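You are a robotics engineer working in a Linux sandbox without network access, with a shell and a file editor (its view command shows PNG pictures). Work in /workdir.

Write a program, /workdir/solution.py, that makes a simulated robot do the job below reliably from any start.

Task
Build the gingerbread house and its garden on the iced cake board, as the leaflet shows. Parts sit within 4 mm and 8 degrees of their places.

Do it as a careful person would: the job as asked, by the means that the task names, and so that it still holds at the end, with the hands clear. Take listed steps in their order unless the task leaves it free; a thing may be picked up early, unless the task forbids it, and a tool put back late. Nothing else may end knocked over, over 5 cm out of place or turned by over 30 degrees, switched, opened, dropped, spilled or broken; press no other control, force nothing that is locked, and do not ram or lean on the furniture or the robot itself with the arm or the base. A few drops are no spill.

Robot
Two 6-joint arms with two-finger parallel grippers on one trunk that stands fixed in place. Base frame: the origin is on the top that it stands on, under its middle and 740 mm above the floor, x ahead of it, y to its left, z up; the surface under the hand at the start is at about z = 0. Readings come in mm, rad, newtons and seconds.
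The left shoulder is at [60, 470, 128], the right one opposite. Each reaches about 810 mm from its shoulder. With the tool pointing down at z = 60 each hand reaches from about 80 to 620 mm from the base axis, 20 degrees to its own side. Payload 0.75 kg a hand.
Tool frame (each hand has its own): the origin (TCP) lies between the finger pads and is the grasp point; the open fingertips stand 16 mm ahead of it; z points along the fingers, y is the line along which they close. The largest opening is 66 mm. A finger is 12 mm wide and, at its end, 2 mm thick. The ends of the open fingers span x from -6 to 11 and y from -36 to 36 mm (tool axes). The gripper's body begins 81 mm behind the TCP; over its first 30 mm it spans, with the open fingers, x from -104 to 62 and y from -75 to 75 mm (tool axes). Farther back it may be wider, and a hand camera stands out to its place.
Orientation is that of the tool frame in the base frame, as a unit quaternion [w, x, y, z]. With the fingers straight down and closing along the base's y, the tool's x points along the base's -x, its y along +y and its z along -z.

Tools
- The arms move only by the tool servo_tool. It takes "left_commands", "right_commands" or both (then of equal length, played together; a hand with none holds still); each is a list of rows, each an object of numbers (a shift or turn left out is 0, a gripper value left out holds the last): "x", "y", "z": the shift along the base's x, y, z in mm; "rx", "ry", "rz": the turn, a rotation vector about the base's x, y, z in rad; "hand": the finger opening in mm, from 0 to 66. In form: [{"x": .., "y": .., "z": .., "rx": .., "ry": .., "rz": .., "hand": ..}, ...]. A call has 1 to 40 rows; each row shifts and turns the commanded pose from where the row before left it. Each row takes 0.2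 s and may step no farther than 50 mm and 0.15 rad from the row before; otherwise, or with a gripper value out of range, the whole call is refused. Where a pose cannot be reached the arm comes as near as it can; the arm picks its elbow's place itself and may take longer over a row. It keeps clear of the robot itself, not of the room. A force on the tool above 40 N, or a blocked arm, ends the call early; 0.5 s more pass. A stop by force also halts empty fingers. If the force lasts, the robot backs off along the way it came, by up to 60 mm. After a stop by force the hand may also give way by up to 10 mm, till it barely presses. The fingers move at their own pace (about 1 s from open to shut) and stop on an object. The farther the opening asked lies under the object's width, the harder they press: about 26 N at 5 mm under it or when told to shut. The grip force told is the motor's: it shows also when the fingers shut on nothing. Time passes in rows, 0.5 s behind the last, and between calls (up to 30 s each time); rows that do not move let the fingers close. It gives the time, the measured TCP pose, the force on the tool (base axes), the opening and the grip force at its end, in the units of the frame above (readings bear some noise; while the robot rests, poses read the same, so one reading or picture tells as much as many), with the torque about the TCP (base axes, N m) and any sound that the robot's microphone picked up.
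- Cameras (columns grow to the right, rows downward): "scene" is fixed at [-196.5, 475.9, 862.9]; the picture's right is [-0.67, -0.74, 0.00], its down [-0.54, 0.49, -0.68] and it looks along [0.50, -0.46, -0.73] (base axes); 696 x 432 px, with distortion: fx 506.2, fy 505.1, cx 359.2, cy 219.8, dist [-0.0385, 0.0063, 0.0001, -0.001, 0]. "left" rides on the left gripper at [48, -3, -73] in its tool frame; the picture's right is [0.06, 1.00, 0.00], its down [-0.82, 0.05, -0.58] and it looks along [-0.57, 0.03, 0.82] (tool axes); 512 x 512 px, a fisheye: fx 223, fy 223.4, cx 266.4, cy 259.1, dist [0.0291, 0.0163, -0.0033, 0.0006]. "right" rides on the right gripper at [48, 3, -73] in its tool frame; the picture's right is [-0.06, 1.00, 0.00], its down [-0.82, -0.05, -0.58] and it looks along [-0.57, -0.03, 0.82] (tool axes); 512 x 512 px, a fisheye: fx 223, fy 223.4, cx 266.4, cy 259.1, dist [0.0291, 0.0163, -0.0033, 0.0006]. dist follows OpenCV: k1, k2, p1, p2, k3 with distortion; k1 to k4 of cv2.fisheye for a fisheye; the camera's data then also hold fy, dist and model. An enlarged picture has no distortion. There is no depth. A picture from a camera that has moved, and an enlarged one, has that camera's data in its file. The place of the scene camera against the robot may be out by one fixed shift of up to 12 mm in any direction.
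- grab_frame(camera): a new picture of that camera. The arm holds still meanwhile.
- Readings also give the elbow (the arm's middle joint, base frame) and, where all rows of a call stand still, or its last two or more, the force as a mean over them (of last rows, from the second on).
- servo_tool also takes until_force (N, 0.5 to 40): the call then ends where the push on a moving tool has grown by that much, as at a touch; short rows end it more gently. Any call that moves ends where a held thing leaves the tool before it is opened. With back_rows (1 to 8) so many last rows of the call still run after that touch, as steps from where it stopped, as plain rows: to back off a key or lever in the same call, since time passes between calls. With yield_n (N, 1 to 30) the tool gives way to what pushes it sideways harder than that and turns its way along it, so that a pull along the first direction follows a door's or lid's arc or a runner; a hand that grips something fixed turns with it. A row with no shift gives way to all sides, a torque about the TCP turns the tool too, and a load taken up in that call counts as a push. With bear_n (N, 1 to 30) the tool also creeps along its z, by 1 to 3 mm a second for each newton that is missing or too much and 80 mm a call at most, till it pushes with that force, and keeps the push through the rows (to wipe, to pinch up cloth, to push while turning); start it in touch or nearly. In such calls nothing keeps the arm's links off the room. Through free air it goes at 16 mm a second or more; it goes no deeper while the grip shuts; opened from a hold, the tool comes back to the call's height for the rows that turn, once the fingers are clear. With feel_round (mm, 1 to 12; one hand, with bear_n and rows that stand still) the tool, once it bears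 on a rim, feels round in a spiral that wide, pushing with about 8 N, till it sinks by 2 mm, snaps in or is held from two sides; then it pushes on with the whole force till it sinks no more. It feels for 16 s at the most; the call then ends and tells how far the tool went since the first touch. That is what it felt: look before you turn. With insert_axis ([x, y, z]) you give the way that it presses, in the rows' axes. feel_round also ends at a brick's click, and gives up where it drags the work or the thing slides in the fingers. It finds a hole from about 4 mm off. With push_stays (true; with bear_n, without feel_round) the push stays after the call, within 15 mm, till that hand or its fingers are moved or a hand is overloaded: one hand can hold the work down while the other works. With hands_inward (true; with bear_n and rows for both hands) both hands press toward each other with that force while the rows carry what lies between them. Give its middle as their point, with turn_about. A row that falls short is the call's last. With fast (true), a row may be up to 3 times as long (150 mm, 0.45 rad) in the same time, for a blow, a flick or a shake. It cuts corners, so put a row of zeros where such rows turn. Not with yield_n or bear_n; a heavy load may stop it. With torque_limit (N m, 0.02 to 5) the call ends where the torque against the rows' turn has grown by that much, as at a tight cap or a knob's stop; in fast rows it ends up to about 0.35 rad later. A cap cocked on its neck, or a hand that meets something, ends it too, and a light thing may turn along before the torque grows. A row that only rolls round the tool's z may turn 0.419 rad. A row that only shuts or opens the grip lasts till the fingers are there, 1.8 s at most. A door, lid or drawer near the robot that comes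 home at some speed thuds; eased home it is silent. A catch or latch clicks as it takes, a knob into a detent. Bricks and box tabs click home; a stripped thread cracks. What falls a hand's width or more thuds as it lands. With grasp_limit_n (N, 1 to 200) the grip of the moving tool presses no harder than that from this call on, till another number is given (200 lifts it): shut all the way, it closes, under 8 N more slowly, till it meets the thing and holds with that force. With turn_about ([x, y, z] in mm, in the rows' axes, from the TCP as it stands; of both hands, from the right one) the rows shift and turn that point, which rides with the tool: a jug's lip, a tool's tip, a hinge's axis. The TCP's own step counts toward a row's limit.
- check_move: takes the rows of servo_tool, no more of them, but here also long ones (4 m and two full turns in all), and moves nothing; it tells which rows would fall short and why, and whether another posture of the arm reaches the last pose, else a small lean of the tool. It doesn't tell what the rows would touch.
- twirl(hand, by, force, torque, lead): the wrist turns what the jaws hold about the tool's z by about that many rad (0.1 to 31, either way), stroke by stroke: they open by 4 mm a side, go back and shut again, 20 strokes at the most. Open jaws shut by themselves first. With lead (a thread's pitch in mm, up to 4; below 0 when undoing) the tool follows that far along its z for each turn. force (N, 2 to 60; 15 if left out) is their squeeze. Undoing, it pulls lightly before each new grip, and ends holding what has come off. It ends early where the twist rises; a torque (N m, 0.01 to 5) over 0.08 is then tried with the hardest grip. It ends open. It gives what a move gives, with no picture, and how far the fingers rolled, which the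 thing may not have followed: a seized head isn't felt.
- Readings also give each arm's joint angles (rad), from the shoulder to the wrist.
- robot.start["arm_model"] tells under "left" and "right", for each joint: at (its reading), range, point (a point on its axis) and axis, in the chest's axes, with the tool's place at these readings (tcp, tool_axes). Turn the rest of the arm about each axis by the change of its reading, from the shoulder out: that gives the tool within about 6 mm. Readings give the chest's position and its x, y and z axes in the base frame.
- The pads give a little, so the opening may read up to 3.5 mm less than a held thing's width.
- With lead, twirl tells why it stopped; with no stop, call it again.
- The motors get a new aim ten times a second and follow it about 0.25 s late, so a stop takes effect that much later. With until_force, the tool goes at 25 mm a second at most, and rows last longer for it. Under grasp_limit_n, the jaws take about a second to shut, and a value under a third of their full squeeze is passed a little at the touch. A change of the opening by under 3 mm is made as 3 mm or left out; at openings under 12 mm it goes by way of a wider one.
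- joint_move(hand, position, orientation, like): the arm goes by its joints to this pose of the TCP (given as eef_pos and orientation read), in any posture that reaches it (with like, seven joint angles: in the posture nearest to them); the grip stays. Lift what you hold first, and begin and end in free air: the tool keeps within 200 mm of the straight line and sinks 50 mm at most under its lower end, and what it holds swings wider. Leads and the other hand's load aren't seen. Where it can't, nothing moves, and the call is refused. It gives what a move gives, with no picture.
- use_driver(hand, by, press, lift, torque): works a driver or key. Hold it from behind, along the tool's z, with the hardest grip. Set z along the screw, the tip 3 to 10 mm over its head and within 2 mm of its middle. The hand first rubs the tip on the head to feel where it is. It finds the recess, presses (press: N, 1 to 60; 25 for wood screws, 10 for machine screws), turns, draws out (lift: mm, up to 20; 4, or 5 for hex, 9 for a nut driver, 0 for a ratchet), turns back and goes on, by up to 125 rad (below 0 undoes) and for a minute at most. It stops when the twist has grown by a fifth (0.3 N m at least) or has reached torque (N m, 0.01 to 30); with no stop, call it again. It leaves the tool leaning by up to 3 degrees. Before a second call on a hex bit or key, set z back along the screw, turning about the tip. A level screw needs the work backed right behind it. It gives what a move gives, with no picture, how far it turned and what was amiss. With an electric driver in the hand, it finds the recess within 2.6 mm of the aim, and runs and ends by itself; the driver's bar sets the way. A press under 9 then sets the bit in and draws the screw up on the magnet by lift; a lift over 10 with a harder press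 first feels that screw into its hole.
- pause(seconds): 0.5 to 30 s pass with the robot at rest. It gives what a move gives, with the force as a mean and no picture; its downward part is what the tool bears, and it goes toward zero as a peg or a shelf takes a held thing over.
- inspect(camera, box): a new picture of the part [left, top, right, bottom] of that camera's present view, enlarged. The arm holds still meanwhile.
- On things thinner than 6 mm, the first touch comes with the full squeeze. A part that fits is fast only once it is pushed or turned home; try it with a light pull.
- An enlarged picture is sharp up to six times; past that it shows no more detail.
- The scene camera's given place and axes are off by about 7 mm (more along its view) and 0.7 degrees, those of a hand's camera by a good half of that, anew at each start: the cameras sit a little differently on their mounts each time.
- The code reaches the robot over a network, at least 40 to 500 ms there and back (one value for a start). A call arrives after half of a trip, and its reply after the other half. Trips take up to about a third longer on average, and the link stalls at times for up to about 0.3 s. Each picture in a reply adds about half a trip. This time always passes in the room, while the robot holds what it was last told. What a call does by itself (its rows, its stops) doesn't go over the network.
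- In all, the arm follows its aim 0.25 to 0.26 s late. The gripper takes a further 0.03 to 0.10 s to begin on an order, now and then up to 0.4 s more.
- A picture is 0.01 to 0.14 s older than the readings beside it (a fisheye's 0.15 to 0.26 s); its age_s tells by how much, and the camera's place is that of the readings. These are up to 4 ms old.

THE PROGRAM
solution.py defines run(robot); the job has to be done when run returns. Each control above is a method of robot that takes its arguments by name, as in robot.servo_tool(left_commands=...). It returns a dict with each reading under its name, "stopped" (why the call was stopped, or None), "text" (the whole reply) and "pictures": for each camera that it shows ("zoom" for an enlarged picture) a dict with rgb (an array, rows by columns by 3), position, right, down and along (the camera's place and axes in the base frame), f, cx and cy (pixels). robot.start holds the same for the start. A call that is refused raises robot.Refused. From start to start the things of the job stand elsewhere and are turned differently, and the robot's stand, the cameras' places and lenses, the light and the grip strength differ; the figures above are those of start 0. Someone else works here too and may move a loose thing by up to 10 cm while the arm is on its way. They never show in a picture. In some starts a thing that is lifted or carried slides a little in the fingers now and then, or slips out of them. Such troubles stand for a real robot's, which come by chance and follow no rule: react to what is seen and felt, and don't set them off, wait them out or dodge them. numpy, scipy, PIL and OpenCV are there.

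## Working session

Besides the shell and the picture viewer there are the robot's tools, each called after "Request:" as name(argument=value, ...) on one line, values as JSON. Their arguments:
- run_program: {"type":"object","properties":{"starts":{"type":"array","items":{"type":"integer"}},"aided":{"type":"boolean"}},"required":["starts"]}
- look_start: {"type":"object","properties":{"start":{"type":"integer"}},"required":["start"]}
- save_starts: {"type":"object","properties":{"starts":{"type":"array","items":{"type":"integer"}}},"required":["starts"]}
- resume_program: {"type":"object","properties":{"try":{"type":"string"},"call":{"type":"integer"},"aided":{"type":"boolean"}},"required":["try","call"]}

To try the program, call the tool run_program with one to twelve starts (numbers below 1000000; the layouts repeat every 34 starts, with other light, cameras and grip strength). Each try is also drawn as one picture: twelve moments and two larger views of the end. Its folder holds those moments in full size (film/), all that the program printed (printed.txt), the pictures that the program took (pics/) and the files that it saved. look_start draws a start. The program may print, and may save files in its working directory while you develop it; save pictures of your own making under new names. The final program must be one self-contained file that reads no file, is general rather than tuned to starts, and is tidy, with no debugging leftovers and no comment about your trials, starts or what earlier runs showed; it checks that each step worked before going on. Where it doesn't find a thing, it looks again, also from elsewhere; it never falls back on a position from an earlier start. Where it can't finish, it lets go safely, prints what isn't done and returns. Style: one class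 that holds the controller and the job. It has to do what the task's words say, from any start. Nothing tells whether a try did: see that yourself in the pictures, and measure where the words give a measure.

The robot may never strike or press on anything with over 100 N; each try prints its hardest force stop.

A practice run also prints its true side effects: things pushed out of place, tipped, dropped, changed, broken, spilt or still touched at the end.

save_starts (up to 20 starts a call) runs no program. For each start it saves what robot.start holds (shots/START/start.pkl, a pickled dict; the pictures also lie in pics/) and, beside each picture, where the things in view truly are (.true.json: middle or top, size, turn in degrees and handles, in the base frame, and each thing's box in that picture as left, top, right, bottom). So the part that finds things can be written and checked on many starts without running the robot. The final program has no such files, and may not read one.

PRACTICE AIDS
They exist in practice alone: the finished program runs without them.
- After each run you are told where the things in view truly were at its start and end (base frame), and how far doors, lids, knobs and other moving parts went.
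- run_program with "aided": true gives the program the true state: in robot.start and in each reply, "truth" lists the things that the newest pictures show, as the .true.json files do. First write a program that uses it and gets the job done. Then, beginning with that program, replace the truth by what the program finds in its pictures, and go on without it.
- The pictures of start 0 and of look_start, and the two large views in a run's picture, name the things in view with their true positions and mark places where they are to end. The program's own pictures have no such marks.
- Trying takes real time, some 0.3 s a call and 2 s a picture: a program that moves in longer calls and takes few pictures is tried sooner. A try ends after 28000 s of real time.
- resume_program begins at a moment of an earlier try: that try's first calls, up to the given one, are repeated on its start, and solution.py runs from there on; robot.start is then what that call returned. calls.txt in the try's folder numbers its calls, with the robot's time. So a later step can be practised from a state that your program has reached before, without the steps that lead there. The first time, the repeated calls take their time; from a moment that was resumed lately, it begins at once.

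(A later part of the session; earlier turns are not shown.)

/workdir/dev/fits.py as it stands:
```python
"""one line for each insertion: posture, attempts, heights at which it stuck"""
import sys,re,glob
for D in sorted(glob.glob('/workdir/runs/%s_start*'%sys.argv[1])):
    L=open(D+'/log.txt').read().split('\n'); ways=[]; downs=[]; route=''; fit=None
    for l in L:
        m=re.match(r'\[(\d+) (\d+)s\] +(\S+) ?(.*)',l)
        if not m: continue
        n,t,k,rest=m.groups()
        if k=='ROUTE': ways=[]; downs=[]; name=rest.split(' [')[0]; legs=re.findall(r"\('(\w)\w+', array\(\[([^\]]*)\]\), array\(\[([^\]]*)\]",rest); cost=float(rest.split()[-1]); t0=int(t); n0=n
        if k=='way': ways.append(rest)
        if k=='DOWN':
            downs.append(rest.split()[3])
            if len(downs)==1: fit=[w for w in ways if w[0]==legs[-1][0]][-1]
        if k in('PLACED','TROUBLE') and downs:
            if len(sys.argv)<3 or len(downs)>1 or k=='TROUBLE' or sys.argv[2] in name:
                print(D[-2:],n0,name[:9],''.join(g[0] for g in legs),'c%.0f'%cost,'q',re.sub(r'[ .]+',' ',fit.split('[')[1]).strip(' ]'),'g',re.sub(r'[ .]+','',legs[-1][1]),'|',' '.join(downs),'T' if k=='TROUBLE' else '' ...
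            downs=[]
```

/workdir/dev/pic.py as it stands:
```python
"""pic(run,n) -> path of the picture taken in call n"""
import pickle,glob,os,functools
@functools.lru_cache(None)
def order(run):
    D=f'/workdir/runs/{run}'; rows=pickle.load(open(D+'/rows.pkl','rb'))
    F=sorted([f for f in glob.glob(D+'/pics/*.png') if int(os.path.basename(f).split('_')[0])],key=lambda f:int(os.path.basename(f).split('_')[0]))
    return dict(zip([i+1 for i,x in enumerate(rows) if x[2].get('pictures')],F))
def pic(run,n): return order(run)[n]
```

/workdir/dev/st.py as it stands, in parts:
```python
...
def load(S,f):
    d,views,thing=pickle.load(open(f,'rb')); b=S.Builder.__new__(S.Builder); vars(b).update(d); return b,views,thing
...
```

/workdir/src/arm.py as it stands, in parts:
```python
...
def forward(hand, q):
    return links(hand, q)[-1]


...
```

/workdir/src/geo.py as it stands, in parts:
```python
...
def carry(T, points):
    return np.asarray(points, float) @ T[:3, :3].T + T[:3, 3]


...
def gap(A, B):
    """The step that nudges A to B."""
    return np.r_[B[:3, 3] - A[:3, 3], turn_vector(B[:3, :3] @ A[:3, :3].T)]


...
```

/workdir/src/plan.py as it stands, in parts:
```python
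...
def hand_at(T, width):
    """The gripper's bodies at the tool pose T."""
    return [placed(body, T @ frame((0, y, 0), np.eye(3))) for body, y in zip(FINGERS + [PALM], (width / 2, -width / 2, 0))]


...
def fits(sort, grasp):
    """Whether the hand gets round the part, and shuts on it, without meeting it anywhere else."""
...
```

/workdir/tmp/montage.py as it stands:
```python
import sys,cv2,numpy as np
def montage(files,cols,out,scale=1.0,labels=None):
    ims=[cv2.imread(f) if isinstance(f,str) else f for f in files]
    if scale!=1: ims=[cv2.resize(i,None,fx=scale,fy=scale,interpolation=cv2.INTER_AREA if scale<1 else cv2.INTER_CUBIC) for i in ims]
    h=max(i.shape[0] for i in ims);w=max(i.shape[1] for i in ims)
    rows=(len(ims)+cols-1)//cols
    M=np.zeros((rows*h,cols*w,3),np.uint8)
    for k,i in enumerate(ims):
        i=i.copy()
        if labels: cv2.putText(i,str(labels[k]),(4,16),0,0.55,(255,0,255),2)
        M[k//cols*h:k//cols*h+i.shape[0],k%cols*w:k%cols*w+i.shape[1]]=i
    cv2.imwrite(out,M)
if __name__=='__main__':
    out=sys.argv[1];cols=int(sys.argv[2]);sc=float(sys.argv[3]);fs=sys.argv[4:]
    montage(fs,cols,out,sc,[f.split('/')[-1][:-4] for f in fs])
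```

```bash
cd /workdir && python3 - <<'E'
import sys,pickle,numpy as np
sys.path[:0]=['/workdir/dev','/workdir/src']
from job import *
np.set_printoptions(precision=1,suppress=True,linewidth=200,legacy='1.25')
rows=pickle.load(open('runs/016_start43/rows.pkl','rb'))
print(list(rows[419][2].keys()))
for s in (36,38,39,40,41,42,43):
    A=pickle.load(open(f'tmp/lag{s}.pkl','rb'))
    for h,T in A.items():
        bad=[]
        for r in T:
            g=gap(forward(h,r[8:14]),forward(h,r[2:8]))
            if np.linalg.norm(g[:3])>35 or np.degrees(np.linalg.norm(g[3:]))>7: bad.append((int(r[0]),np.degrees(r[8:14]).round(),np.degrees(r[2:8]).round(),round(np.linalg.norm(g[:3]))))
        print(s,h,len(T),len(bad))
        for b in bad[:3]: print('    ',*b)
for n in (419,420): print({k:v for k,v in rows[n-1][2].items() if 'left' in k or k in('stopped','notes','sound')})
E
```

```text
['stopped', 'clock', 'left_eef_pos', 'left_orientation', 'left_ft_force', 'left_wrist_torque', 'left_width', 'left_grasp_force', 'left_joint angles', 'left_elbow', 'left hand out of reach, approached as far as the arm can', 'right_eef_pos', 'right_orientation', 'right_ft_force', 'right_wrist_torque', 'right_width', 'right_grasp_force', 'right_joint angles', 'right_elbow', "left joints allow a turn about the tool's z of", 'chest position', 'chest axes', 'truth', 'pictures']
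36 left 501 0
36 right 604 11
     717 [ 74.  42.  42.   1.  79. -11.] [ 74.  45.  42.   1.  79. -11.] 36
     1050 [ 59.  46.  40.   5.  76. 153.] [ 59.  49.  41.   5.  76. 153.] 36
     1168 [ 66.  56.  12.   2.  94. 162.] [ 66.  58.  14.   2.  94. 162.] 37
38 left 423 0
38 right 426 1
     651 [ 78.  53.  41. -60.  75.  88.] [ 78.  57.  41. -60.  75.  88.] 37
39 left 414 0
39 right 432 0
40 left 540 0
40 right 483 1
     1053 [ 76.  44.  42.  -3.  87. -14.] [ 76.  48.  42.  -3.  87. -15.] 35
41 left 543 1
     331 [ 74.  42.  61.  20.  30. -22.] [ 74.  45.  62.  20.  30. -22.] 43
41 right 416 0
42 left 666 22
     504 [ 55.  39.  41.  11.  88. -31.] [ 55.  41.  43.  11.  87. -31.] 35
     1120 [47. 26. 53. 48. 97. 97.] [47. 28. 60. 46. 93. 93.] 48
     1168 [ 43.  11.  88.  14.  69. 135.] [ 43.  14.  93.  14.  64. 135.] 46
42 right 268 0
43 left 254 12
     420 [ -23.   15.  133.   46.   82. -157.] [ -20.   -2.  134.   -4.   93. -149.] 164
     422 [  -9.   31.  137.   89.   79. -177.] [ -20.   -2.  134.   -4.   94. -149.] 282
     423 [ -4.  35. 136. 100.  82. 178.] [ -19.    0.  132.    3.   93. -148.] 284
43 right 81 0
{'stopped': None, 'left_eef_pos': [247.7, 566.5, 74.1], 'left_orientation': [-0.366, 0.745, 0.557, 0.032], 'left_ft_force': [-8.6, 0.4, -0.3], 'left_wrist_torque': [-0.08, -0.29, -0.17], 'left_width': 31.5, 'left_grasp_force': 0.0, 'left_joint angles': [0.075, -0.044, 0.0, 2.393, -0.604, 1.342, -1.475], 'left_elbow': [105.9, 466.1, 430.1], "left joints allow a turn about the tool's z of": [1.571, -4.538]}
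{'stopped': None, 'left_eef_pos': [178.0, 525.0, 88.7], 'left_orientation': [-0.069, 0.836, 0.386, -0.383], 'left_ft_force': [-5.3, -1.9, -0.8], 'left_wrist_torque': [0.14, -0.18, -0.08], 'left_width': 31.5, 'left_grasp_force': 0.1, 'left_joint angles': [-0.342, -0.031, 0.0, 2.339, -0.063, 1.63, -2.595], 'left_elbow': [107.0, 487.1, 430.0], 'left hand out of reach, approached as far as the arm can': "row 22 (row 22: the arm would meet the robot's body; short by 4.0 mm and 0.017 rad)", "left joints allow a turn about the tool's z of": [0.349, -1.571]}
```

```bash
cd /workdir && grep -H "left the tool" runs/01[2-5]_start*/log.txt | grep TROUBLE | cut -c1-150; for s in 36 37 38 39; do echo -n "$s: "; grep -E "grasped" runs/014_start$s/log.txt | awk '{printf "%s%s ", $1,$4}'; echo; done; python3 - <<'E'
import sys,pickle,numpy as np
sys.path[:0]=['/workdir/dev','/workdir/src']
from job import *
T=forward('left',np.array([-0.342,-0.031,2.339,-0.063,1.63,-2.595]))
for b in hand_at(T,31):
    p=carry(b.T,b.body.dots); r=np.hypot(p[:,0]-60,p[:,1]-470); k=r.argmin(); print(r[k].round(),p[k].round())
rows=pickle.load(open('runs/016_start36/rows.pkl','rb'))
for n in (465,466,467): print(n,rows[n-1][1] if n==465 else '',{k:v for k,v in rows[n-1][2].items() if k in('left_grasp_force','left_width','clock','stopped') or 'sound' in k or 'hear' in k})
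keys=set()
for s in (36,38,39,40,41,42,43):
    for n,x in enumerate(pickle.load(open(f'runs/016_start{s}/rows.pkl','rb'))):
        for k,v in x[2].items():
            if not k.startswith(('left_','right_','chest')) and k not in('stopped','clock','truth','pictures') and 'allow a turn' not in k and (k,s) not in keys: keys.add((k,s)); print(s,n+1,k,str(v)[:100])
E
```

```text
36: [915.2 [1345.5 [1865.5 [2545.5 [3455.9 [42315.3 [46815.7 [53415.5 [5486.0 [56616.6 
37: [865.3 [1305.8 [1795.8 [2445.6 [3046.1 [35315.4 [40215.8 [54415.5 [64915.8 
38: 
39: [886.0 [1346.0 [1825.4 [2545.6 [3286.0 [37515.8 [41915.6 [52020.0 [59316.4 [68116.0 [73720.4 [7866.6 [8436.2 [8575.4 
123.0 [176. 511.  73.]
115.0 [157. 533.  86.]
124.0 [183. 487. 224.]
465 {'left_commands': [{'hand': 0.0}, {'x': 0.0}], 'grasp_limit_n': 16.0} {'stopped': None, 'clock': 895.0, 'left_width': 15.7, 'left_grasp_force': 13.9}
466  {'stopped': 'stopped in row 9 (left hand): the held thing left the tool; the commanded pose is now the measured one', 'clock': 898.1, 'left_width': 0.0, 'left_grasp_force': 0.6}
467  {'stopped': None, 'clock': 899.0, 'left_width': 0.0, 'left_grasp_force': 0.4}
36 5 taken 
36 11 2.76 times; it has an f, cx and cy of its own 
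36 34 2.35 times; it has an f, cx and cy of its own 
36 41 2.36 times; it has an f, cx and cy of its own 
36 83 2.20 times; it has an f, cx and cy of its own 
36 87 1.89 times; it has an f, cx and cy of its own 
36 101 1.67 times; it has an f, cx and cy of its own 
36 102 2.29 times; it has an f, cx and cy of its own 
36 104 1.80 times; it has an f, cx and cy of its own 
36 109 1.97 times; it has an f, cx and cy of its own 
36 127 2.04 times; it has an f, cx and cy of its own 
36 131 2.14 times; it has an f, cx and cy of its own 
36 136 2.17 times; it has an f, cx and cy of its own 
36 140 1.91 times; it has an f, cx and cy of its own 
36 148 1.71 times; it has an f, cx and cy of its own 
36 149 2.92 times; it has an f, cx and cy of its own 
36 151 2.62 times; it has an f, cx and cy of its own 
36 156 2.67 times; it has an f, cx and cy of its own 
36 168 2.79 times; it has an f, cx and cy of its own 
36 172 2.25 times; it has an f, cx and cy of its own 
36 181 1.56 times; it has an f, cx and cy of its own 
36 189 1.31 times; it has an f, cx and cy of its own 
36 190 3.25 times; it has an f, cx and cy of its own 
36 191 1.32 times; it has an f, cx and cy of its own 
36 192 1.75 times; it has an f, cx and cy of its own 
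36 196 1.82 times; it has an f, cx and cy of its own 
36 239 2.83 times; it has an f, cx and cy of its own 
36 243 1.83 times; it has an f, cx and cy of its own 
36 244 2.86 times; it has an f, cx and cy of its own 
36 248 1.90 times; it has an f, cx and cy of its own 
36 252 1.58 times; it has an f, cx and cy of its own 
36 261 3.73 times; it has an f, cx and cy of its own 
36 263 2.42 times; it has an f, cx and cy of its own 
36 271 2.51 times; it has an f, cx and cy of its own 
36 282 2.64 times; it has an f, cx and cy of its own 
36 289 2.59 times; it has an f, cx and cy of its own 
36 332 2.93 times; it has an f, cx and cy of its own 
36 335 2.87 times; it has an f, cx and cy of its own 
36 344 1.28 times; it has an f, cx and cy of its own 
36 345 2.94 times; it has an f, cx and cy of its own 
36 349 1.81 times; it has an f, cx and cy of its own 
36 354 5.21 times; it has an f, cx and cy of its own 
36 359 5.38 times; it has an f, cx and cy of its own 
36 370 5.49 times; it has an f, cx and cy of its own 
36 371 5.55 times; it has an f, cx and cy of its own 
36 372 5.41 times; it has an f, cx and cy of its own 
36 373 5.15 times; it has an f, cx and cy of its own 
36 376 5.40 times; it has an f, cx and cy of its own 
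36 377 5.54 times; it has an f, cx and cy of its own 
36 380 5.52 times; it has an f, cx and cy of its own 
36 381 5.44 times; it has an f, cx and cy of its own 
36 385 5.51 times; it has an f, cx and cy of its own 
36 397 5.31 times; it has an f, cx and cy of its own 
36 401 5.29 times; it has an f, cx and cy of its own 
36 405 5.22 times; it has an f, cx and cy of its own 
36 411 1.66 times; it has an f, cx and cy of its own 
36 415 1.42 times; it has an f, cx and cy of its own 
36 424 1.22 times; it has an f, cx and cy of its own 
36 425 2.97 times; it has an f, cx and cy of its own 
36 427 2.37 times; it has an f, cx and cy of its own 
36 429 1.07 times; it has an f, cx and cy of its own 
36 430 2.53 times; it has an f, cx and cy of its own 
36 442 1.30 times; it has an f, cx and cy of its own 
36 443 2.90 times; it has an f, cx and cy of its own 
36 446 1.33 times; it has an f, cx and cy of its own 
36 466 stopped in row 9 (left hand) the held thing left the tool; the commanded pose is now the measured one
36 504 1.65 times; it has an f, cx and cy of its own 
36 508 1.43 times; it has an f, cx and cy of its own 
36 515 1.23 times; it has an f, cx and cy of its own 
36 518 1.70 times; it has an f, cx and cy of its own 
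36 522 1.41 times; it has an f, cx and cy of its own 
36 532 0.77 times; it has an f, cx and cy of its own 
36 535 1.38 times; it has an f, cx and cy of its own 
36 539 0.74 times; it has an f, cx and cy of its own 
36 560 0.54 times; it has an f, cx and cy of its own 
36 561 2.07 times; it has an f, cx and cy of its own 
36 563 1.76 times; it has an f, cx and cy of its own 
36 568 1.77 times; it has an f, cx and cy of its own 
36 585 1.74 times; it has an f, cx and cy of its own 
36 589 5.24 times; it has an f, cx and cy of its own 
36 591 4.45 times; it has an f, cx and cy of its own 
36 595 4.67 times; it has an f, cx and cy of its own 
36 604 4.11 times; it has an f, cx and cy of its own 
36 605 5.12 times; it has an f, cx and cy of its own 
36 607 4.39 times; it has an f, cx and cy of its own 
36 612 4.79 times; it has an f, cx and cy of its own 
36 622 4.08 times; it has an f, cx and cy of its own 
36 623 5.30 times; it has an f, cx and cy of its own 
36 627 5.32 times; it has an f, cx and cy of its own 
36 631 5.10 times; it has an f, cx and cy of its own 
36 635 5.16 times; it has an f, cx and cy of its own 
36 642 4.93 times; it has an f, cx and cy of its own 
36 646 4.47 times; it has an f, cx and cy of its own 
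36 656 3.76 times; it has an f, cx and cy of its own 
36 657 4.72 times; it has an f, cx and cy of its own 
36 659 3.59 times; it has an f, cx and cy of its own 
36 674 3.27 times; it has an f, cx and cy of its own 
36 683 3.18 times; it has an f, cx and cy of its own 
36 684 3.94 times; it has an f, cx and cy of its own 
36 689 3.24 times; it has an f, cx and cy of its own 
36 690 4.01 times; it has an f, cx and cy of its own 
36 696 3.98 times; it has an f, cx and cy of its own 
36 700 3.33 times; it has an f, cx and cy of its own 
36 701 4.12 times; it has an f, cx and cy of its own 
36 713 3.80 times; it has an f, cx and cy of its own 
36 714 4.92 times; it has an f, cx and cy of its own 
36 718 4.99 times; it has an f, cx and cy of its own 
36 723 4.26 times; it has an f, cx and cy of its own 
36 728 3.66 times; it has an f, cx and cy of its own 
36 738 2.33 times; it has an f, cx and cy of its own 
36 739 4.73 times; it has an f, cx and cy of its own 
36 740 2.21 times; it has an f, cx and cy of its own 
36 741 3.61 times; it has an f, cx and cy of its own 
36 745 4.06 times; it has an f, cx and cy of its own 
36 764 5.05 times; it has an f, cx and cy of its own 
36 768 4.31 times; it has an f, cx and cy of its own 
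36 769 5.00 times; it has an f, cx and cy of its own 
36 774 4.84 times; it has an f, cx and cy of its own 
36 778 4.46 times; it has an f, cx and cy of its own 
36 790 4.17 times; it has an f, cx and cy of its own 
36 794 3.83 times; it has an f, cx and cy of its own 
36 807 3.42 times; it has an f, cx and cy of its own 
36 808 3.22 times; it has an f, cx and cy of its own 
36 809 3.40 times; it has an f, cx and cy of its own 
36 815 1.63 times; it has an f, cx and cy of its own 
36 834 2.11 times; it has an f, cx and cy of its own 
36 839 3.52 times; it has an f, cx and cy of its own 
36 840 1.99 times; it has an f, cx and cy of its own 
36 865 3.43 times; it has an f, cx and cy of its own 
36 870 4.30 times; it has an f, cx and cy of its own 
36 871 2.65 times; it has an f, cx and cy of its own 
36 875 4.57 times; it has an f, cx and cy of its own 
36 893 3.48 times; it has an f, cx and cy of its own 
36 894 4.55 times; it has an f, cx and cy of its own 
36 895 3.05 times; it has an f, cx and cy of its own 
36 896 2.85 times; it has an f, cx and cy of its own 
36 898 3.16 times; it has an f, cx and cy of its own 
36 899 3.07 times; it has an f, cx and cy of its own 
36 911 3.02 times; it has an f, cx and cy of its own 
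36 915 3.04 times; it has an f, cx and cy of its own 
36 916 3.03 times; it has an f, cx and cy of its own 
36 941 4.61 times; it has an f, cx and cy of its own 
36 946 4.77 times; it has an f, cx and cy of its own 
36 950 3.28 times; it has an f, cx and cy of its own 
36 955 2.75 times; it has an f, cx and cy of its own 
36 965 2.34 times; it has an f, cx and cy of its own 
36 966 5.63 times; it has an f, cx and cy of its own 
36 967 2.41 times; it has an f, cx and cy of its own 
36 968 3.96 times; it has an f, cx and cy of its own 
36 973 4.87 times; it has an f, cx and cy of its own 
36 985 2.39 times; it has an f, cx and cy of its own 
36 986 4.68 times; it has an f, cx and cy of its own 
36 992 3.53 times; it has an f, cx and cy of its own 
36 1000 2.43 times; it has an f, cx and cy of its own 
36 1016 5.23 times; it has an f, cx and cy of its own 
36 1021 4.96 times; it has an f, cx and cy of its own 
36 1047 5.42 times; it has an f, cx and cy of its own 
36 1051 3.19 times; it has an f, cx and cy of its own 
36 1052 5.43 times; it has an f, cx and cy of its own 
36 1063 2.71 times; it has an f, cx and cy of its own 
36 1076 2.48 times; it has an f, cx and cy of its own 
36 1090 2.47 times; it has an f, cx and cy of its own 
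36 1095 3.26 times; it has an f, cx and cy of its own 
36 1100 5.36 times; it has an f, cx and cy of its own 
36 1116 4.91 times; it has an f, cx and cy of its own 
36 1121 3.87 times; it has an f, cx and cy of its own 
36 1124 5.61 times; it has an f, cx and cy of its own 
36 1125 4.88 times; it has an f, cx and cy of its own 
36 1137 4.75 times; it has an f, cx and cy of its own 
36 1141 4.94 times; it has an f, cx and cy of its own 
36 1147 4.14 times; it has an f, cx and cy of its own 
36 1151 5.02 times; it has an f, cx and cy of its own 
36 1155 3.79 times; it has an f, cx and cy of its own 
36 1162 3.92 times; it has an f, cx and cy of its own 
36 1166 4.83 times; it has an f, cx and cy of its own 
36 1173 4.81 times; it has an f, cx and cy of its own 
36 1187 3.93 times; it has an f, cx and cy of its own 
36 1198 5.60 times; it has an f, cx and cy of its own 
36 1209 5.08 times; it has an f, cx and cy of its own 
36 1210 3.46 times; it has an f, cx and cy of its own 
36 1218 4.32 times; it has an f, cx and cy of its own 
36 1222 5.59 times; it has an f, cx and cy of its own 
36 1223 4.89 times; it has an f, cx and cy of its own 
36 1242 5.56 times; it has an f, cx and cy of its own 
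36 1262 4.66 times; it has an f, cx and cy of its own 
36 1265 5.58 times; it has an f, cx and cy of its own 
36 1266 5.03 times; it has an f, cx and cy of its own 
36 1269 4.21 times; it has an f, cx and cy of its own 
36 1273 right hand out of reach, approached as far as the arm can row 9 (row 9: the arm is stretched; short by 4.0 mm and 0.0 rad)
36 1279 3.54 times; it has an f, cx and cy of its own 
36 1295 3.62 times; it has an f, cx and cy of its own 
36 1304 4.95 times; it has an f, cx and cy of its own 
36 1307 5.33 times; it has an f, cx and cy of its own 
36 1321 3.23 times; it has an f, cx and cy of its own 
36 1322 3.41 times; it has an f, cx and cy of its own 
36 1346 5.13 times; it has an f, cx and cy of its own 
36 1352 heard thud
36 1355 4.62 times; it has an f, cx and cy of its own 
38 5 taken 
38 11 2.71 times; it has an f, cx and cy of its own 
38 18 2.69 times; it has an f, cx and cy of its own 
38 32 2.50 times; it has an f, cx and cy of its own 
38 39 2.49 times; it has an f, cx and cy of its own 
38 77 2.01 times; it has an f, cx and cy of its own 
38 81 1.77 times; it has an f, cx and cy of its own 
38 89 1.51 times; it has an f, cx and cy of its own 
38 90 3.00 times; it has an f, cx and cy of its own 
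38 91 1.44 times; it has an f, cx and cy of its own 
38 92 2.38 times; it has an f, cx and cy of its own 
38 98 1.49 times; it has an f, cx and cy of its own 
38 99 2.63 times; it has an f, cx and cy of its own 
38 116 2.93 times; it has an f, cx and cy of its own 
38 120 1.97 times; it has an f, cx and cy of its own 
38 121 2.95 times; it has an f, cx and cy of its own 
38 125 2.10 times; it has an f, cx and cy of its own 
38 129 1.83 times; it has an f, cx and cy of its own 
38 138 1.58 times; it has an f, cx and cy of its own 
38 139 3.48 times; it has an f, cx and cy of its own 
38 140 1.61 times; it has an f, cx and cy of its own 
38 154 1.60 times; it has an f, cx and cy of its own 
38 155 3.06 times; it has an f, cx and cy of its own 
38 161 2.92 times; it has an f, cx and cy of its own 
38 176 3.38 times; it has an f, cx and cy of its own 
38 180 2.15 times; it has an f, cx and cy of its own 
38 181 3.43 times; it has an f, cx and cy of its own 
38 185 1.55 times; it has an f, cx and cy of its own 
38 189 1.31 times; it has an f, cx and cy of its own 
38 198 0.54 times; it has an f, cx and cy of its own 
38 199 2.17 times; it has an f, cx and cy of its own 
38 201 0.80 times; it has an f, cx and cy of its own 
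38 205 1.26 times; it has an f, cx and cy of its own 
38 226 1.36 times; it has an f, cx and cy of its own 
38 254 1.89 times; it has an f, cx and cy of its own 
38 258 1.52 times; it has an f, cx and cy of its own 
38 264 1.81 times; it has an f, cx and cy of its own 
38 269 1.47 times; it has an f, cx and cy of its own 
38 277 1.19 times; it has an f, cx and cy of its own 
38 278 2.83 times; it has an f, cx and cy of its own 
38 279 1.20 times; it has an f, cx and cy of its own 
38 280 1.96 times; it has an f, cx and cy of its own 
38 283 2.06 times; it has an f, cx and cy of its own 
38 331 2.62 times; it has an f, cx and cy of its own 
38 335 1.71 times; it has an f, cx and cy of its own 
38 336 2.60 times; it has an f, cx and cy of its own 
38 340 5.28 times; it has an f, cx and cy of its own 
38 345 5.46 times; it has an f, cx and cy of its own 
38 353 5.55 times; it has an f, cx and cy of its own 
38 354 5.51 times; it has an f, cx and cy of its own 
38 364 5.34 times; it has an f, cx and cy of its own 
38 365 4.91 times; it has an f, cx and cy of its own 
38 369 5.29 times; it has an f, cx and cy of its own 
38 373 5.54 times; it has an f, cx and cy of its own 
38 374 5.25 times; it has an f, cx and cy of its own 
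38 387 5.23 times; it has an f, cx and cy of its own 
38 394 5.22 times; it has an f, cx and cy of its own 
38 399 1.37 times; it has an f, cx and cy of its own 
38 403 0.74 times; it has an f, cx and cy of its own 
38 413 2.07 times; it has an f, cx and cy of its own 
38 417 2.19 times; it has an f, cx and cy of its own 
38 419 1.82 times; it has an f, cx and cy of its own 
38 423 1.84 times; it has an f, cx and cy of its own 
38 435 1.78 times; it has an f, cx and cy of its own 
38 451 1.79 times; it has an f, cx and cy of its own 
< truncated lines 274-886 >
....64 times; it has an f, cx and cy of its own 
41 992 4.03 times; it has an f, cx and cy of its own 
41 997 4.05 times; it has an f, cx and cy of its own 
41 1001 5.20 times; it has an f, cx and cy of its own 
41 1005 4.69 times; it has an f, cx and cy of its own 
41 1014 4.08 times; it has an f, cx and cy of its own 
41 1016 3.52 times; it has an f, cx and cy of its own 
41 1017 4.11 times; it has an f, cx and cy of its own 
41 1023 4.39 times; it has an f, cx and cy of its own 
41 1049 4.02 times; it has an f, cx and cy of its own 
41 1050 5.36 times; it has an f, cx and cy of its own 
41 1057 4.83 times; it has an f, cx and cy of its own 
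41 1069 4.20 times; it has an f, cx and cy of its own 
41 1079 3.72 times; it has an f, cx and cy of its own 
41 1084 3.49 times; it has an f, cx and cy of its own 
41 1119 4.15 times; it has an f, cx and cy of its own 
41 1126 3.90 times; it has an f, cx and cy of its own 
41 1128 4.07 times; it has an f, cx and cy of its own 
41 1137 5.52 times; it has an f, cx and cy of its own 
41 1148 5.61 times; it has an f, cx and cy of its own 
41 1163 4.80 times; it has an f, cx and cy of its own 
41 1179 5.18 times; it has an f, cx and cy of its own 
41 1183 5.19 times; it has an f, cx and cy of its own 
41 1187 5.48 times; it has an f, cx and cy of its own 
41 1196 5.05 times; it has an f, cx and cy of its own 
41 1325 5.30 times; it has an f, cx and cy of its own 
41 1327 5.33 times; it has an f, cx and cy of its own 
42 5 taken 
42 11 2.88 times; it has an f, cx and cy of its own 
42 32 2.35 times; it has an f, cx and cy of its own 
42 39 2.36 times; it has an f, cx and cy of its own 
42 79 2.30 times; it has an f, cx and cy of its own 
42 83 2.02 times; it has an f, cx and cy of its own 
42 92 1.83 times; it has an f, cx and cy of its own 
42 93 2.12 times; it has an f, cx and cy of its own 
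42 95 1.70 times; it has an f, cx and cy of its own 
42 103 1.84 times; it has an f, cx and cy of its own 
42 128 1.80 times; it has an f, cx and cy of its own 
42 129 1.93 times; it has an f, cx and cy of its own 
42 133 2.25 times; it has an f, cx and cy of its own 
42 134 1.92 times; it has an f, cx and cy of its own 
42 140 2.19 times; it has an f, cx and cy of its own 
42 145 1.94 times; it has an f, cx and cy of its own 
42 154 1.71 times; it has an f, cx and cy of its own 
42 155 3.44 times; it has an f, cx and cy of its own 
42 156 1.73 times; it has an f, cx and cy of its own 
42 157 2.64 times; it has an f, cx and cy of its own 
42 163 2.84 times; it has an f, cx and cy of its own 
42 176 3.35 times; it has an f, cx and cy of its own 
42 180 2.17 times; it has an f, cx and cy of its own 
42 185 1.65 times; it has an f, cx and cy of its own 
42 189 1.41 times; it has an f, cx and cy of its own 
42 198 0.54 times; it has an f, cx and cy of its own 
42 199 2.28 times; it has an f, cx and cy of its own 
42 200 1.29 times; it has an f, cx and cy of its own 
42 201 1.52 times; it has an f, cx and cy of its own 
42 206 1.28 times; it has an f, cx and cy of its own 
42 207 1.54 times; it has an f, cx and cy of its own 
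42 247 1.77 times; it has an f, cx and cy of its own 
42 251 1.64 times; it has an f, cx and cy of its own 
42 252 1.78 times; it has an f, cx and cy of its own 
42 257 1.89 times; it has an f, cx and cy of its own 
42 261 1.61 times; it has an f, cx and cy of its own 
42 269 1.34 times; it has an f, cx and cy of its own 
42 270 2.79 times; it has an f, cx and cy of its own 
42 271 1.47 times; it has an f, cx and cy of its own 
42 272 1.98 times; it has an f, cx and cy of its own 
42 280 1.50 times; it has an f, cx and cy of its own 
42 281 2.03 times; it has an f, cx and cy of its own 
42 311 1.46 times; it has an f, cx and cy of its own 
42 312 2.61 times; it has an f, cx and cy of its own 
42 317 2.59 times; it has an f, cx and cy of its own 
42 321 5.27 times; it has an f, cx and cy of its own 
42 326 5.47 times; it has an f, cx and cy of its own 
42 334 5.58 times; it has an f, cx and cy of its own 
42 335 5.46 times; it has an f, cx and cy of its own 
42 338 5.37 times; it has an f, cx and cy of its own 
42 339 5.45 times; it has an f, cx and cy of its own 
42 340 5.36 times; it has an f, cx and cy of its own 
42 341 5.39 times; it has an f, cx and cy of its own 
42 344 5.56 times; it has an f, cx and cy of its own 
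42 348 5.43 times; it has an f, cx and cy of its own 
42 349 5.38 times; it has an f, cx and cy of its own 
42 353 5.44 times; it has an f, cx and cy of its own 
42 364 5.57 times; it has an f, cx and cy of its own 
42 365 5.29 times; it has an f, cx and cy of its own 
42 371 5.33 times; it has an f, cx and cy of its own 
42 377 5.26 times; it has an f, cx and cy of its own 
42 391 5.53 times; it has an f, cx and cy of its own 
42 392 5.55 times; it has an f, cx and cy of its own 
42 395 5.52 times; it has an f, cx and cy of its own 
42 398 4.47 times; it has an f, cx and cy of its own 
42 406 5.21 times; it has an f, cx and cy of its own 
42 409 5.54 times; it has an f, cx and cy of its own 
42 410 5.42 times; it has an f, cx and cy of its own 
42 437 5.23 times; it has an f, cx and cy of its own 
42 441 5.15 times; it has an f, cx and cy of its own 
42 467 2.54 times; it has an f, cx and cy of its own 
42 471 2.56 times; it has an f, cx and cy of its own 
42 473 2.24 times; it has an f, cx and cy of its own 
42 477 2.60 times; it has an f, cx and cy of its own 
42 482 2.31 times; it has an f, cx and cy of its own 
42 486 2.57 times; it has an f, cx and cy of its own 
42 497 2.44 times; it has an f, cx and cy of its own 
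42 505 1.17 times; it has an f, cx and cy of its own 
42 506 2.42 times; it has an f, cx and cy of its own 
42 525 1.26 times; it has an f, cx and cy of its own 
42 526 2.07 times; it has an f, cx and cy of its own 
42 528 2.09 times; it has an f, cx and cy of its own 
42 531 1.11 times; it has an f, cx and cy of its own 
42 532 2.27 times; it has an f, cx and cy of its own 
42 550 1.35 times; it has an f, cx and cy of its own 
42 551 2.65 times; it has an f, cx and cy of its own 
42 555 1.66 times; it has an f, cx and cy of its own 
42 556 2.49 times; it has an f, cx and cy of its own 
42 560 5.16 times; it has an f, cx and cy of its own 
42 565 4.71 times; it has an f, cx and cy of its own 
42 574 4.04 times; it has an f, cx and cy of its own 
42 576 4.14 times; it has an f, cx and cy of its own 
42 577 4.42 times; it has an f, cx and cy of its own 
42 579 4.06 times; it has an f, cx and cy of its own 
42 612 5.05 times; it has an f, cx and cy of its own 
42 627 5.41 times; it has an f, cx and cy of its own 
42 640 4.23 times; it has an f, cx and cy of its own 
42 644 3.79 times; it has an f, cx and cy of its own 
42 653 2.38 times; it has an f, cx and cy of its own 
42 656 5.35 times; it has an f, cx and cy of its own 
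42 660 5.32 times; it has an f, cx and cy of its own 
42 674 2.39 times; it has an f, cx and cy of its own 
42 684 3.06 times; it has an f, cx and cy of its own 
42 700 4.88 times; it has an f, cx and cy of its own 
42 705 4.60 times; it has an f, cx and cy of its own 
42 718 4.38 times; it has an f, cx and cy of its own 
42 737 4.34 times; it has an f, cx and cy of its own 
42 738 5.28 times; it has an f, cx and cy of its own 
42 742 4.73 times; it has an f, cx and cy of its own 
42 748 4.43 times; it has an f, cx and cy of its own 
42 753 4.03 times; it has an f, cx and cy of its own 
42 762 3.53 times; it has an f, cx and cy of its own 
42 764 3.17 times; it has an f, cx and cy of its own 
42 768 3.29 times; it has an f, cx and cy of its own 
42 769 2.99 times; it has an f, cx and cy of its own 
42 788 3.32 times; it has an f, cx and cy of its own 
42 789 3.80 times; it has an f, cx and cy of its own 
42 794 3.48 times; it has an f, cx and cy of its own 
42 795 3.59 times; it has an f, cx and cy of its own 
42 807 3.62 times; it has an f, cx and cy of its own 
42 808 4.52 times; it has an f, cx and cy of its own 
42 812 4.75 times; it has an f, cx and cy of its own 
42 813 4.61 times; it has an f, cx and cy of its own 
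42 817 5.08 times; it has an f, cx and cy of its own 
42 821 4.87 times; it has an f, cx and cy of its own 
42 832 4.44 times; it has an f, cx and cy of its own 
42 835 3.16 times; it has an f, cx and cy of its own 
42 839 2.73 times; it has an f, cx and cy of its own 
42 852 3.25 times; it has an f, cx and cy of its own 
42 853 2.22 times; it has an f, cx and cy of its own 
42 859 2.00 times; it has an f, cx and cy of its own 
42 894 3.33 times; it has an f, cx and cy of its own 
42 899 3.31 times; it has an f, cx and cy of its own 
42 903 3.39 times; it has an f, cx and cy of its own 
42 907 4.89 times; it has an f, cx and cy of its own 
42 909 5.02 times; it has an f, cx and cy of its own 
42 916 4.55 times; it has an f, cx and cy of its own 
42 937 4.49 times; it has an f, cx and cy of its own 
42 948 4.90 times; it has an f, cx and cy of its own 
42 965 4.92 times; it has an f, cx and cy of its own 
42 970 4.67 times; it has an f, cx and cy of its own 
42 979 3.98 times; it has an f, cx and cy of its own 
42 980 4.96 times; it has an f, cx and cy of its own 
42 981 3.68 times; it has an f, cx and cy of its own 
42 987 3.26 times; it has an f, cx and cy of its own 
42 997 3.64 times; it has an f, cx and cy of its own 
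42 998 3.49 times; it has an f, cx and cy of its own 
42 1002 3.46 times; it has an f, cx and cy of its own 
42 1003 3.23 times; it has an f, cx and cy of its own 
42 1022 3.45 times; it has an f, cx and cy of its own 
42 1023 3.73 times; it has an f, cx and cy of its own 
42 1027 4.53 times; it has an f, cx and cy of its own 
42 1032 3.20 times; it has an f, cx and cy of its own 
42 1063 3.85 times; it has an f, cx and cy of its own 
42 1066 1.69 times; it has an f, cx and cy of its own 
42 1067 4.57 times; it has an f, cx and cy of its own 
42 1072 2.98 times; it has an f, cx and cy of its own 
42 1077 2.92 times; it has an f, cx and cy of its own 
42 1101 3.01 times; it has an f, cx and cy of its own 
42 1109 3.03 times; it has an f, cx and cy of its own 
42 1117 left hand out of reach, approached as far as the arm can row 18 (row 18: joint 5 at its end (1 is at the shoulder); short by 5.0 mm and 0.0 rad)
42 1117 the left forearm leant on something, up to 6 N 
42 1149 4.59 times; it has an f, cx and cy of its own 
42 1164 3.84 times; it has an f, cx and cy of its own 
42 1165 5.24 times; it has an f, cx and cy of its own 
42 1166 3.82 times; it has an f, cx and cy of its own 
42 1167 3.60 times; it has an f, cx and cy of its own 
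42 1194 3.93 times; it has an f, cx and cy of its own 
42 1219 3.74 times; it has an f, cx and cy of its own 
42 1224 4.99 times; it has an f, cx and cy of its own 
42 1231 4.15 times; it has an f, cx and cy of its own 
42 1232 4.39 times; it has an f, cx and cy of its own 
42 1235 3.14 times; it has an f, cx and cy of its own 
42 1236 5.12 times; it has an f, cx and cy of its own 
42 1243 2.47 times; it has an f, cx and cy of its own 
42 1244 4.30 times; it has an f, cx and cy of its own 
42 1251 2.48 times; it has an f, cx and cy of its own 
42 1252 3.99 times; it has an f, cx and cy of its own 
42 1260 4.08 times; it has an f, cx and cy of its own 
42 1268 3.86 times; it has an f, cx and cy of its own 
42 1280 stops so far 1, the hardest at 40 N
42 1280 stopped in row 2 (left hand) the force on the tool passed its limit at 40 N (the readings are from after the stop); the commanded
43 5 taken 
43 11 2.73 times; it has an f, cx and cy of its own 
43 32 2.67 times; it has an f, cx and cy of its own 
43 39 2.71 times; it has an f, cx and cy of its own 
43 78 2.22 times; it has an f, cx and cy of its own 
43 82 1.95 times; it has an f, cx and cy of its own 
43 93 1.71 times; it has an f, cx and cy of its own 
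43 94 2.47 times; it has an f, cx and cy of its own 
43 95 1.72 times; it has an f, cx and cy of its own 
43 96 1.93 times; it has an f, cx and cy of its own 
43 103 2.09 times; it has an f, cx and cy of its own 
43 113 2.12 times; it has an f, cx and cy of its own 
43 144 2.27 times; it has an f, cx and cy of its own 
43 154 2.11 times; it has an f, cx and cy of its own 
43 159 1.84 times; it has an f, cx and cy of its own 
43 168 1.65 times; it has an f, cx and cy of its own 
43 169 3.14 times; it has an f, cx and cy of its own 
43 170 1.64 times; it has an f, cx and cy of its own 
43 171 2.46 times; it has an f, cx and cy of its own 
43 176 2.63 times; it has an f, cx and cy of its own 
43 204 1.62 times; it has an f, cx and cy of its own 
43 205 3.03 times; it has an f, cx and cy of its own 
43 210 3.04 times; it has an f, cx and cy of its own 
43 215 2.81 times; it has an f, cx and cy of its own 
43 227 2.45 times; it has an f, cx and cy of its own 
43 228 2.38 times; it has an f, cx and cy of its own 
43 229 1.48 times; it has an f, cx and cy of its own 
43 233 1.59 times; it has an f, cx and cy of its own 
43 234 1.68 times; it has an f, cx and cy of its own 
43 266 2.39 times; it has an f, cx and cy of its own 
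43 267 2.03 times; it has an f, cx and cy of its own 
43 270 2.01 times; it has an f, cx and cy of its own 
43 279 2.41 times; it has an f, cx and cy of its own 
43 280 2.02 times; it has an f, cx and cy of its own 
43 284 2.83 times; it has an f, cx and cy of its own 
43 289 1.78 times; it has an f, cx and cy of its own 
43 302 1.26 times; it has an f, cx and cy of its own 
43 303 2.91 times; it has an f, cx and cy of its own 
43 304 1.27 times; it has an f, cx and cy of its own 
43 343 2.64 times; it has an f, cx and cy of its own 
43 347 1.77 times; it has an f, cx and cy of its own 
43 348 2.62 times; it has an f, cx and cy of its own 
43 352 5.28 times; it has an f, cx and cy of its own 
43 357 5.44 times; it has an f, cx and cy of its own 
43 365 5.55 times; it has an f, cx and cy of its own 
43 366 5.52 times; it has an f, cx and cy of its own 
43 370 5.49 times; it has an f, cx and cy of its own 
43 372 5.40 times; it has an f, cx and cy of its own 
43 375 5.57 times; it has an f, cx and cy of its own 
43 376 5.48 times; it has an f, cx and cy of its own 
43 387 5.58 times; it has an f, cx and cy of its own 
43 388 5.47 times; it has an f, cx and cy of its own 
43 409 5.54 times; it has an f, cx and cy of its own 
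43 410 5.26 times; it has an f, cx and cy of its own 
43 414 5.31 times; it has an f, cx and cy of its own 
43 420 left hand out of reach, approached as far as the arm can row 22 (row 22: the arm would meet the robot's body; short by 4.0 mm and 0.017 rad)
43 421 0.86 times; it has an f, cx and cy of its own 
43 436 stops so far 1, the hardest at 42 N
43 436 stopped in row 6 (left hand) the force on the tool passed its limit at 42 N (the readings are from after the stop); the commanded
43 452 3.48 times; it has an f, cx and cy of its own 
43 459 3.46 times; it has an f, cx and cy of its own 
43 466 3.41 times; it has an f, cx and cy of its own 
43 473 3.28 times; it has an f, cx and cy of its own 
```

```bash
cd /workdir
awk '/ROUTE roof/{c++} c==2||c==3' runs/016_start37/log.txt | grep -E "DOWN|PLACED|see [lr]+ (roof|window|doorway|wall)" | awk '{print $1,$3,$4,$5,$6,$7,$(NF-3),$(NF-2),$(NF-1),$NF}' | sed -n '8,46p' | cut -c1-90; ls runs/016_start37/v0{45,46,52,53,54}?[lr].jpg | sed 's/.*v//; s/.jpg//' | tr '\n' ' '
```

```text
[418 see lr roof q0.52 ['72/155 [-0.7 0.6 -0.4] 0.2
[420 see lr roof q0.52 ['72/154 [-0.4 0.1 -0.6] 0.1
[422 see lr window gable q0.75 [-0.6 0.2 -0.2] -0.1
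[422 see lr doorway gable q0.78 [-0.8 0.1 0.4] -0.5
[422 see lr roof q0.45 [] [-0.8 0.2 -0.6] 0.2
[424 see lr roof q0.43 ['71/156 0.1 0. ] 0.2
[426 see lr roof q0.51 ['75/158 [-0.6 -0.5 -0.2] 0.1
[431 see lr window gable q0.69 [-0.7 0.2 -0.1] -0.1
[431 see lr doorway gable q0.74 [-0.8 0.1 0.3] -0.5
[431 see lr roof q0.55 [] [-0.8 -0.7 -0.8] 0.2
[433 see lr roof q0.48 ['81/148 [-4.6 -0.4 -4.6] 0.4
[435 see lr roof q0.46 ['67/154 [-5.2 -2.3 -2.7] -0.4
[455 see lr window gable q0.67 [-1.8 -0.2 0.4] -0.3
[455 see lr doorway gable q0.67 [0.1 0.7 1.2] -0.2
[455 see lr roof q0.48 [] -0.9 -4. ] -4.0
[457 see lr roof q0.50 ['85/164 -1.4 -2. ] -1.0
[459 see lr roof q0.48 ['62/168 [-4.4 -2.9 -1.7] -1.6
[459 DOWN 0 True height -2.4 height -2.4 top 2.0
[464 see lr window gable q0.75 [-0.5 0.5 0.2] -0.1
[464 see lr doorway gable q0.63 [-0.4 0.3 0.3] -0.4
[464 see lr roof q0.08 [] [-71.5 -2.4 61.3] -76.7
[466 see lr roof q0.19 [] [-71.5 -2.4 61.3] -76.7
[466 PLACED roof attempt 0 False 4.42 mm 3.77 deg
[497 see r roof q0.56 [] [-1.3 2.2 -8.6] -4.1
[498 see r roof q0.63 ['109/127 [-0.8 0.4 -1.1] 0.6
[499 see r roof q0.80 ['199/224 [-0.5 0.5 -0.8] 0.5
[503 see r roof q0.85 ['151/170 [-0.6 0.3 -0.5] 0.5
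[515 see rl roof q0.84 ['99/120 [-1.3 -0.6 -0.2] 0.2
[517 see rl window gable q0.86 [-0.5 0.4 -0.1] -0.1
[517 see rl doorway gable q0.84 -0. -0. ] -0.2
[517 see rl roof q0.86 ['108/138 [-1.9 -0.1 -0.6] 0.2
[521 see rl window gable q0.91 [-0.6 0.4 -0.2] -0.1
[521 see rl doorway gable q0.85 [-0.3 -0. -0.1] -0.2
[521 see rl roof q0.86 ['113/142 [-1.9 0.9 -1.1] 0.3
[531 see rl window gable q0.94 [-0.4 0.5 -0.3] 0.2
[531 see rl doorway gable q0.85 [-0.9 0.1 0.1] -0.1
[531 see rl roof q0.83 ['97/143 [-1.5 -0.1 -0.9] 0.4
[531 DOWN 0 True height 14.3 height 14.3 top 12.8
[536 see rl window gable q0.93 [-0.4 0.5 -0.4] 0.2
0455l 0455r 0456l 0457r 0458l 0459r 0464l 0464r 0465l 0466r 0521l 0521r 0531l 0531r 0536l 0536r 0547l 0547r 
```

```bash
cd /workdir && python3 tmp/montage.py tmp/m.png 3 1 runs/016_start37/v0{531l,531r,547l,455r,459r,464r}.jpg; grep -E "^\[(52[2-9]|53[01]) " runs/016_start37/log.txt | grep -E "down|app" | cut -c1-130
```

```text
[522 1280s]   app 2.55 lost 0.0 [-0.24  0.   -0.01] [ 0.17 -0.28 -0.26] [9.7, 12.0, 0.1]
[523 1281s]   app 0.97 lost 0.0 [ 0.2  -0.12  0.09] [ 0.17 -0.32 -0.11] [8.1, 9.7, -0.5]
[524 1282s]   down lost 0.0 h 14.5 [-0.3  -0.27  0.17] [ 0.02  0.02 -0.04] [9.7, 11.3, -0.2]
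[525 1284s]   down lost 0.3 h 13.4 [-0.59 -0.79  0.51] [ 0.11 -0.01 -0.22] [8.5, 10.3, 0.7]
[526 1287s]   down lost 1.5 h 12.8 [ 0.09 -0.91  0.62] [ 0.68 -0.2   0.23] [3.8, 6.3, 0.3]
[527 1289s]   down lost 1.6 h 11.6 [ 1.18 -0.64  0.48] [ 0.53 -0.46 -0.08] [3.0, 4.1, 6.5]
[528 1292s]   down lost 3.6 h 11.6 [ 0.38  0.05 -0.02] [ 0.86 -0.33  0.11] [2.6, 4.6, 8.3]
```

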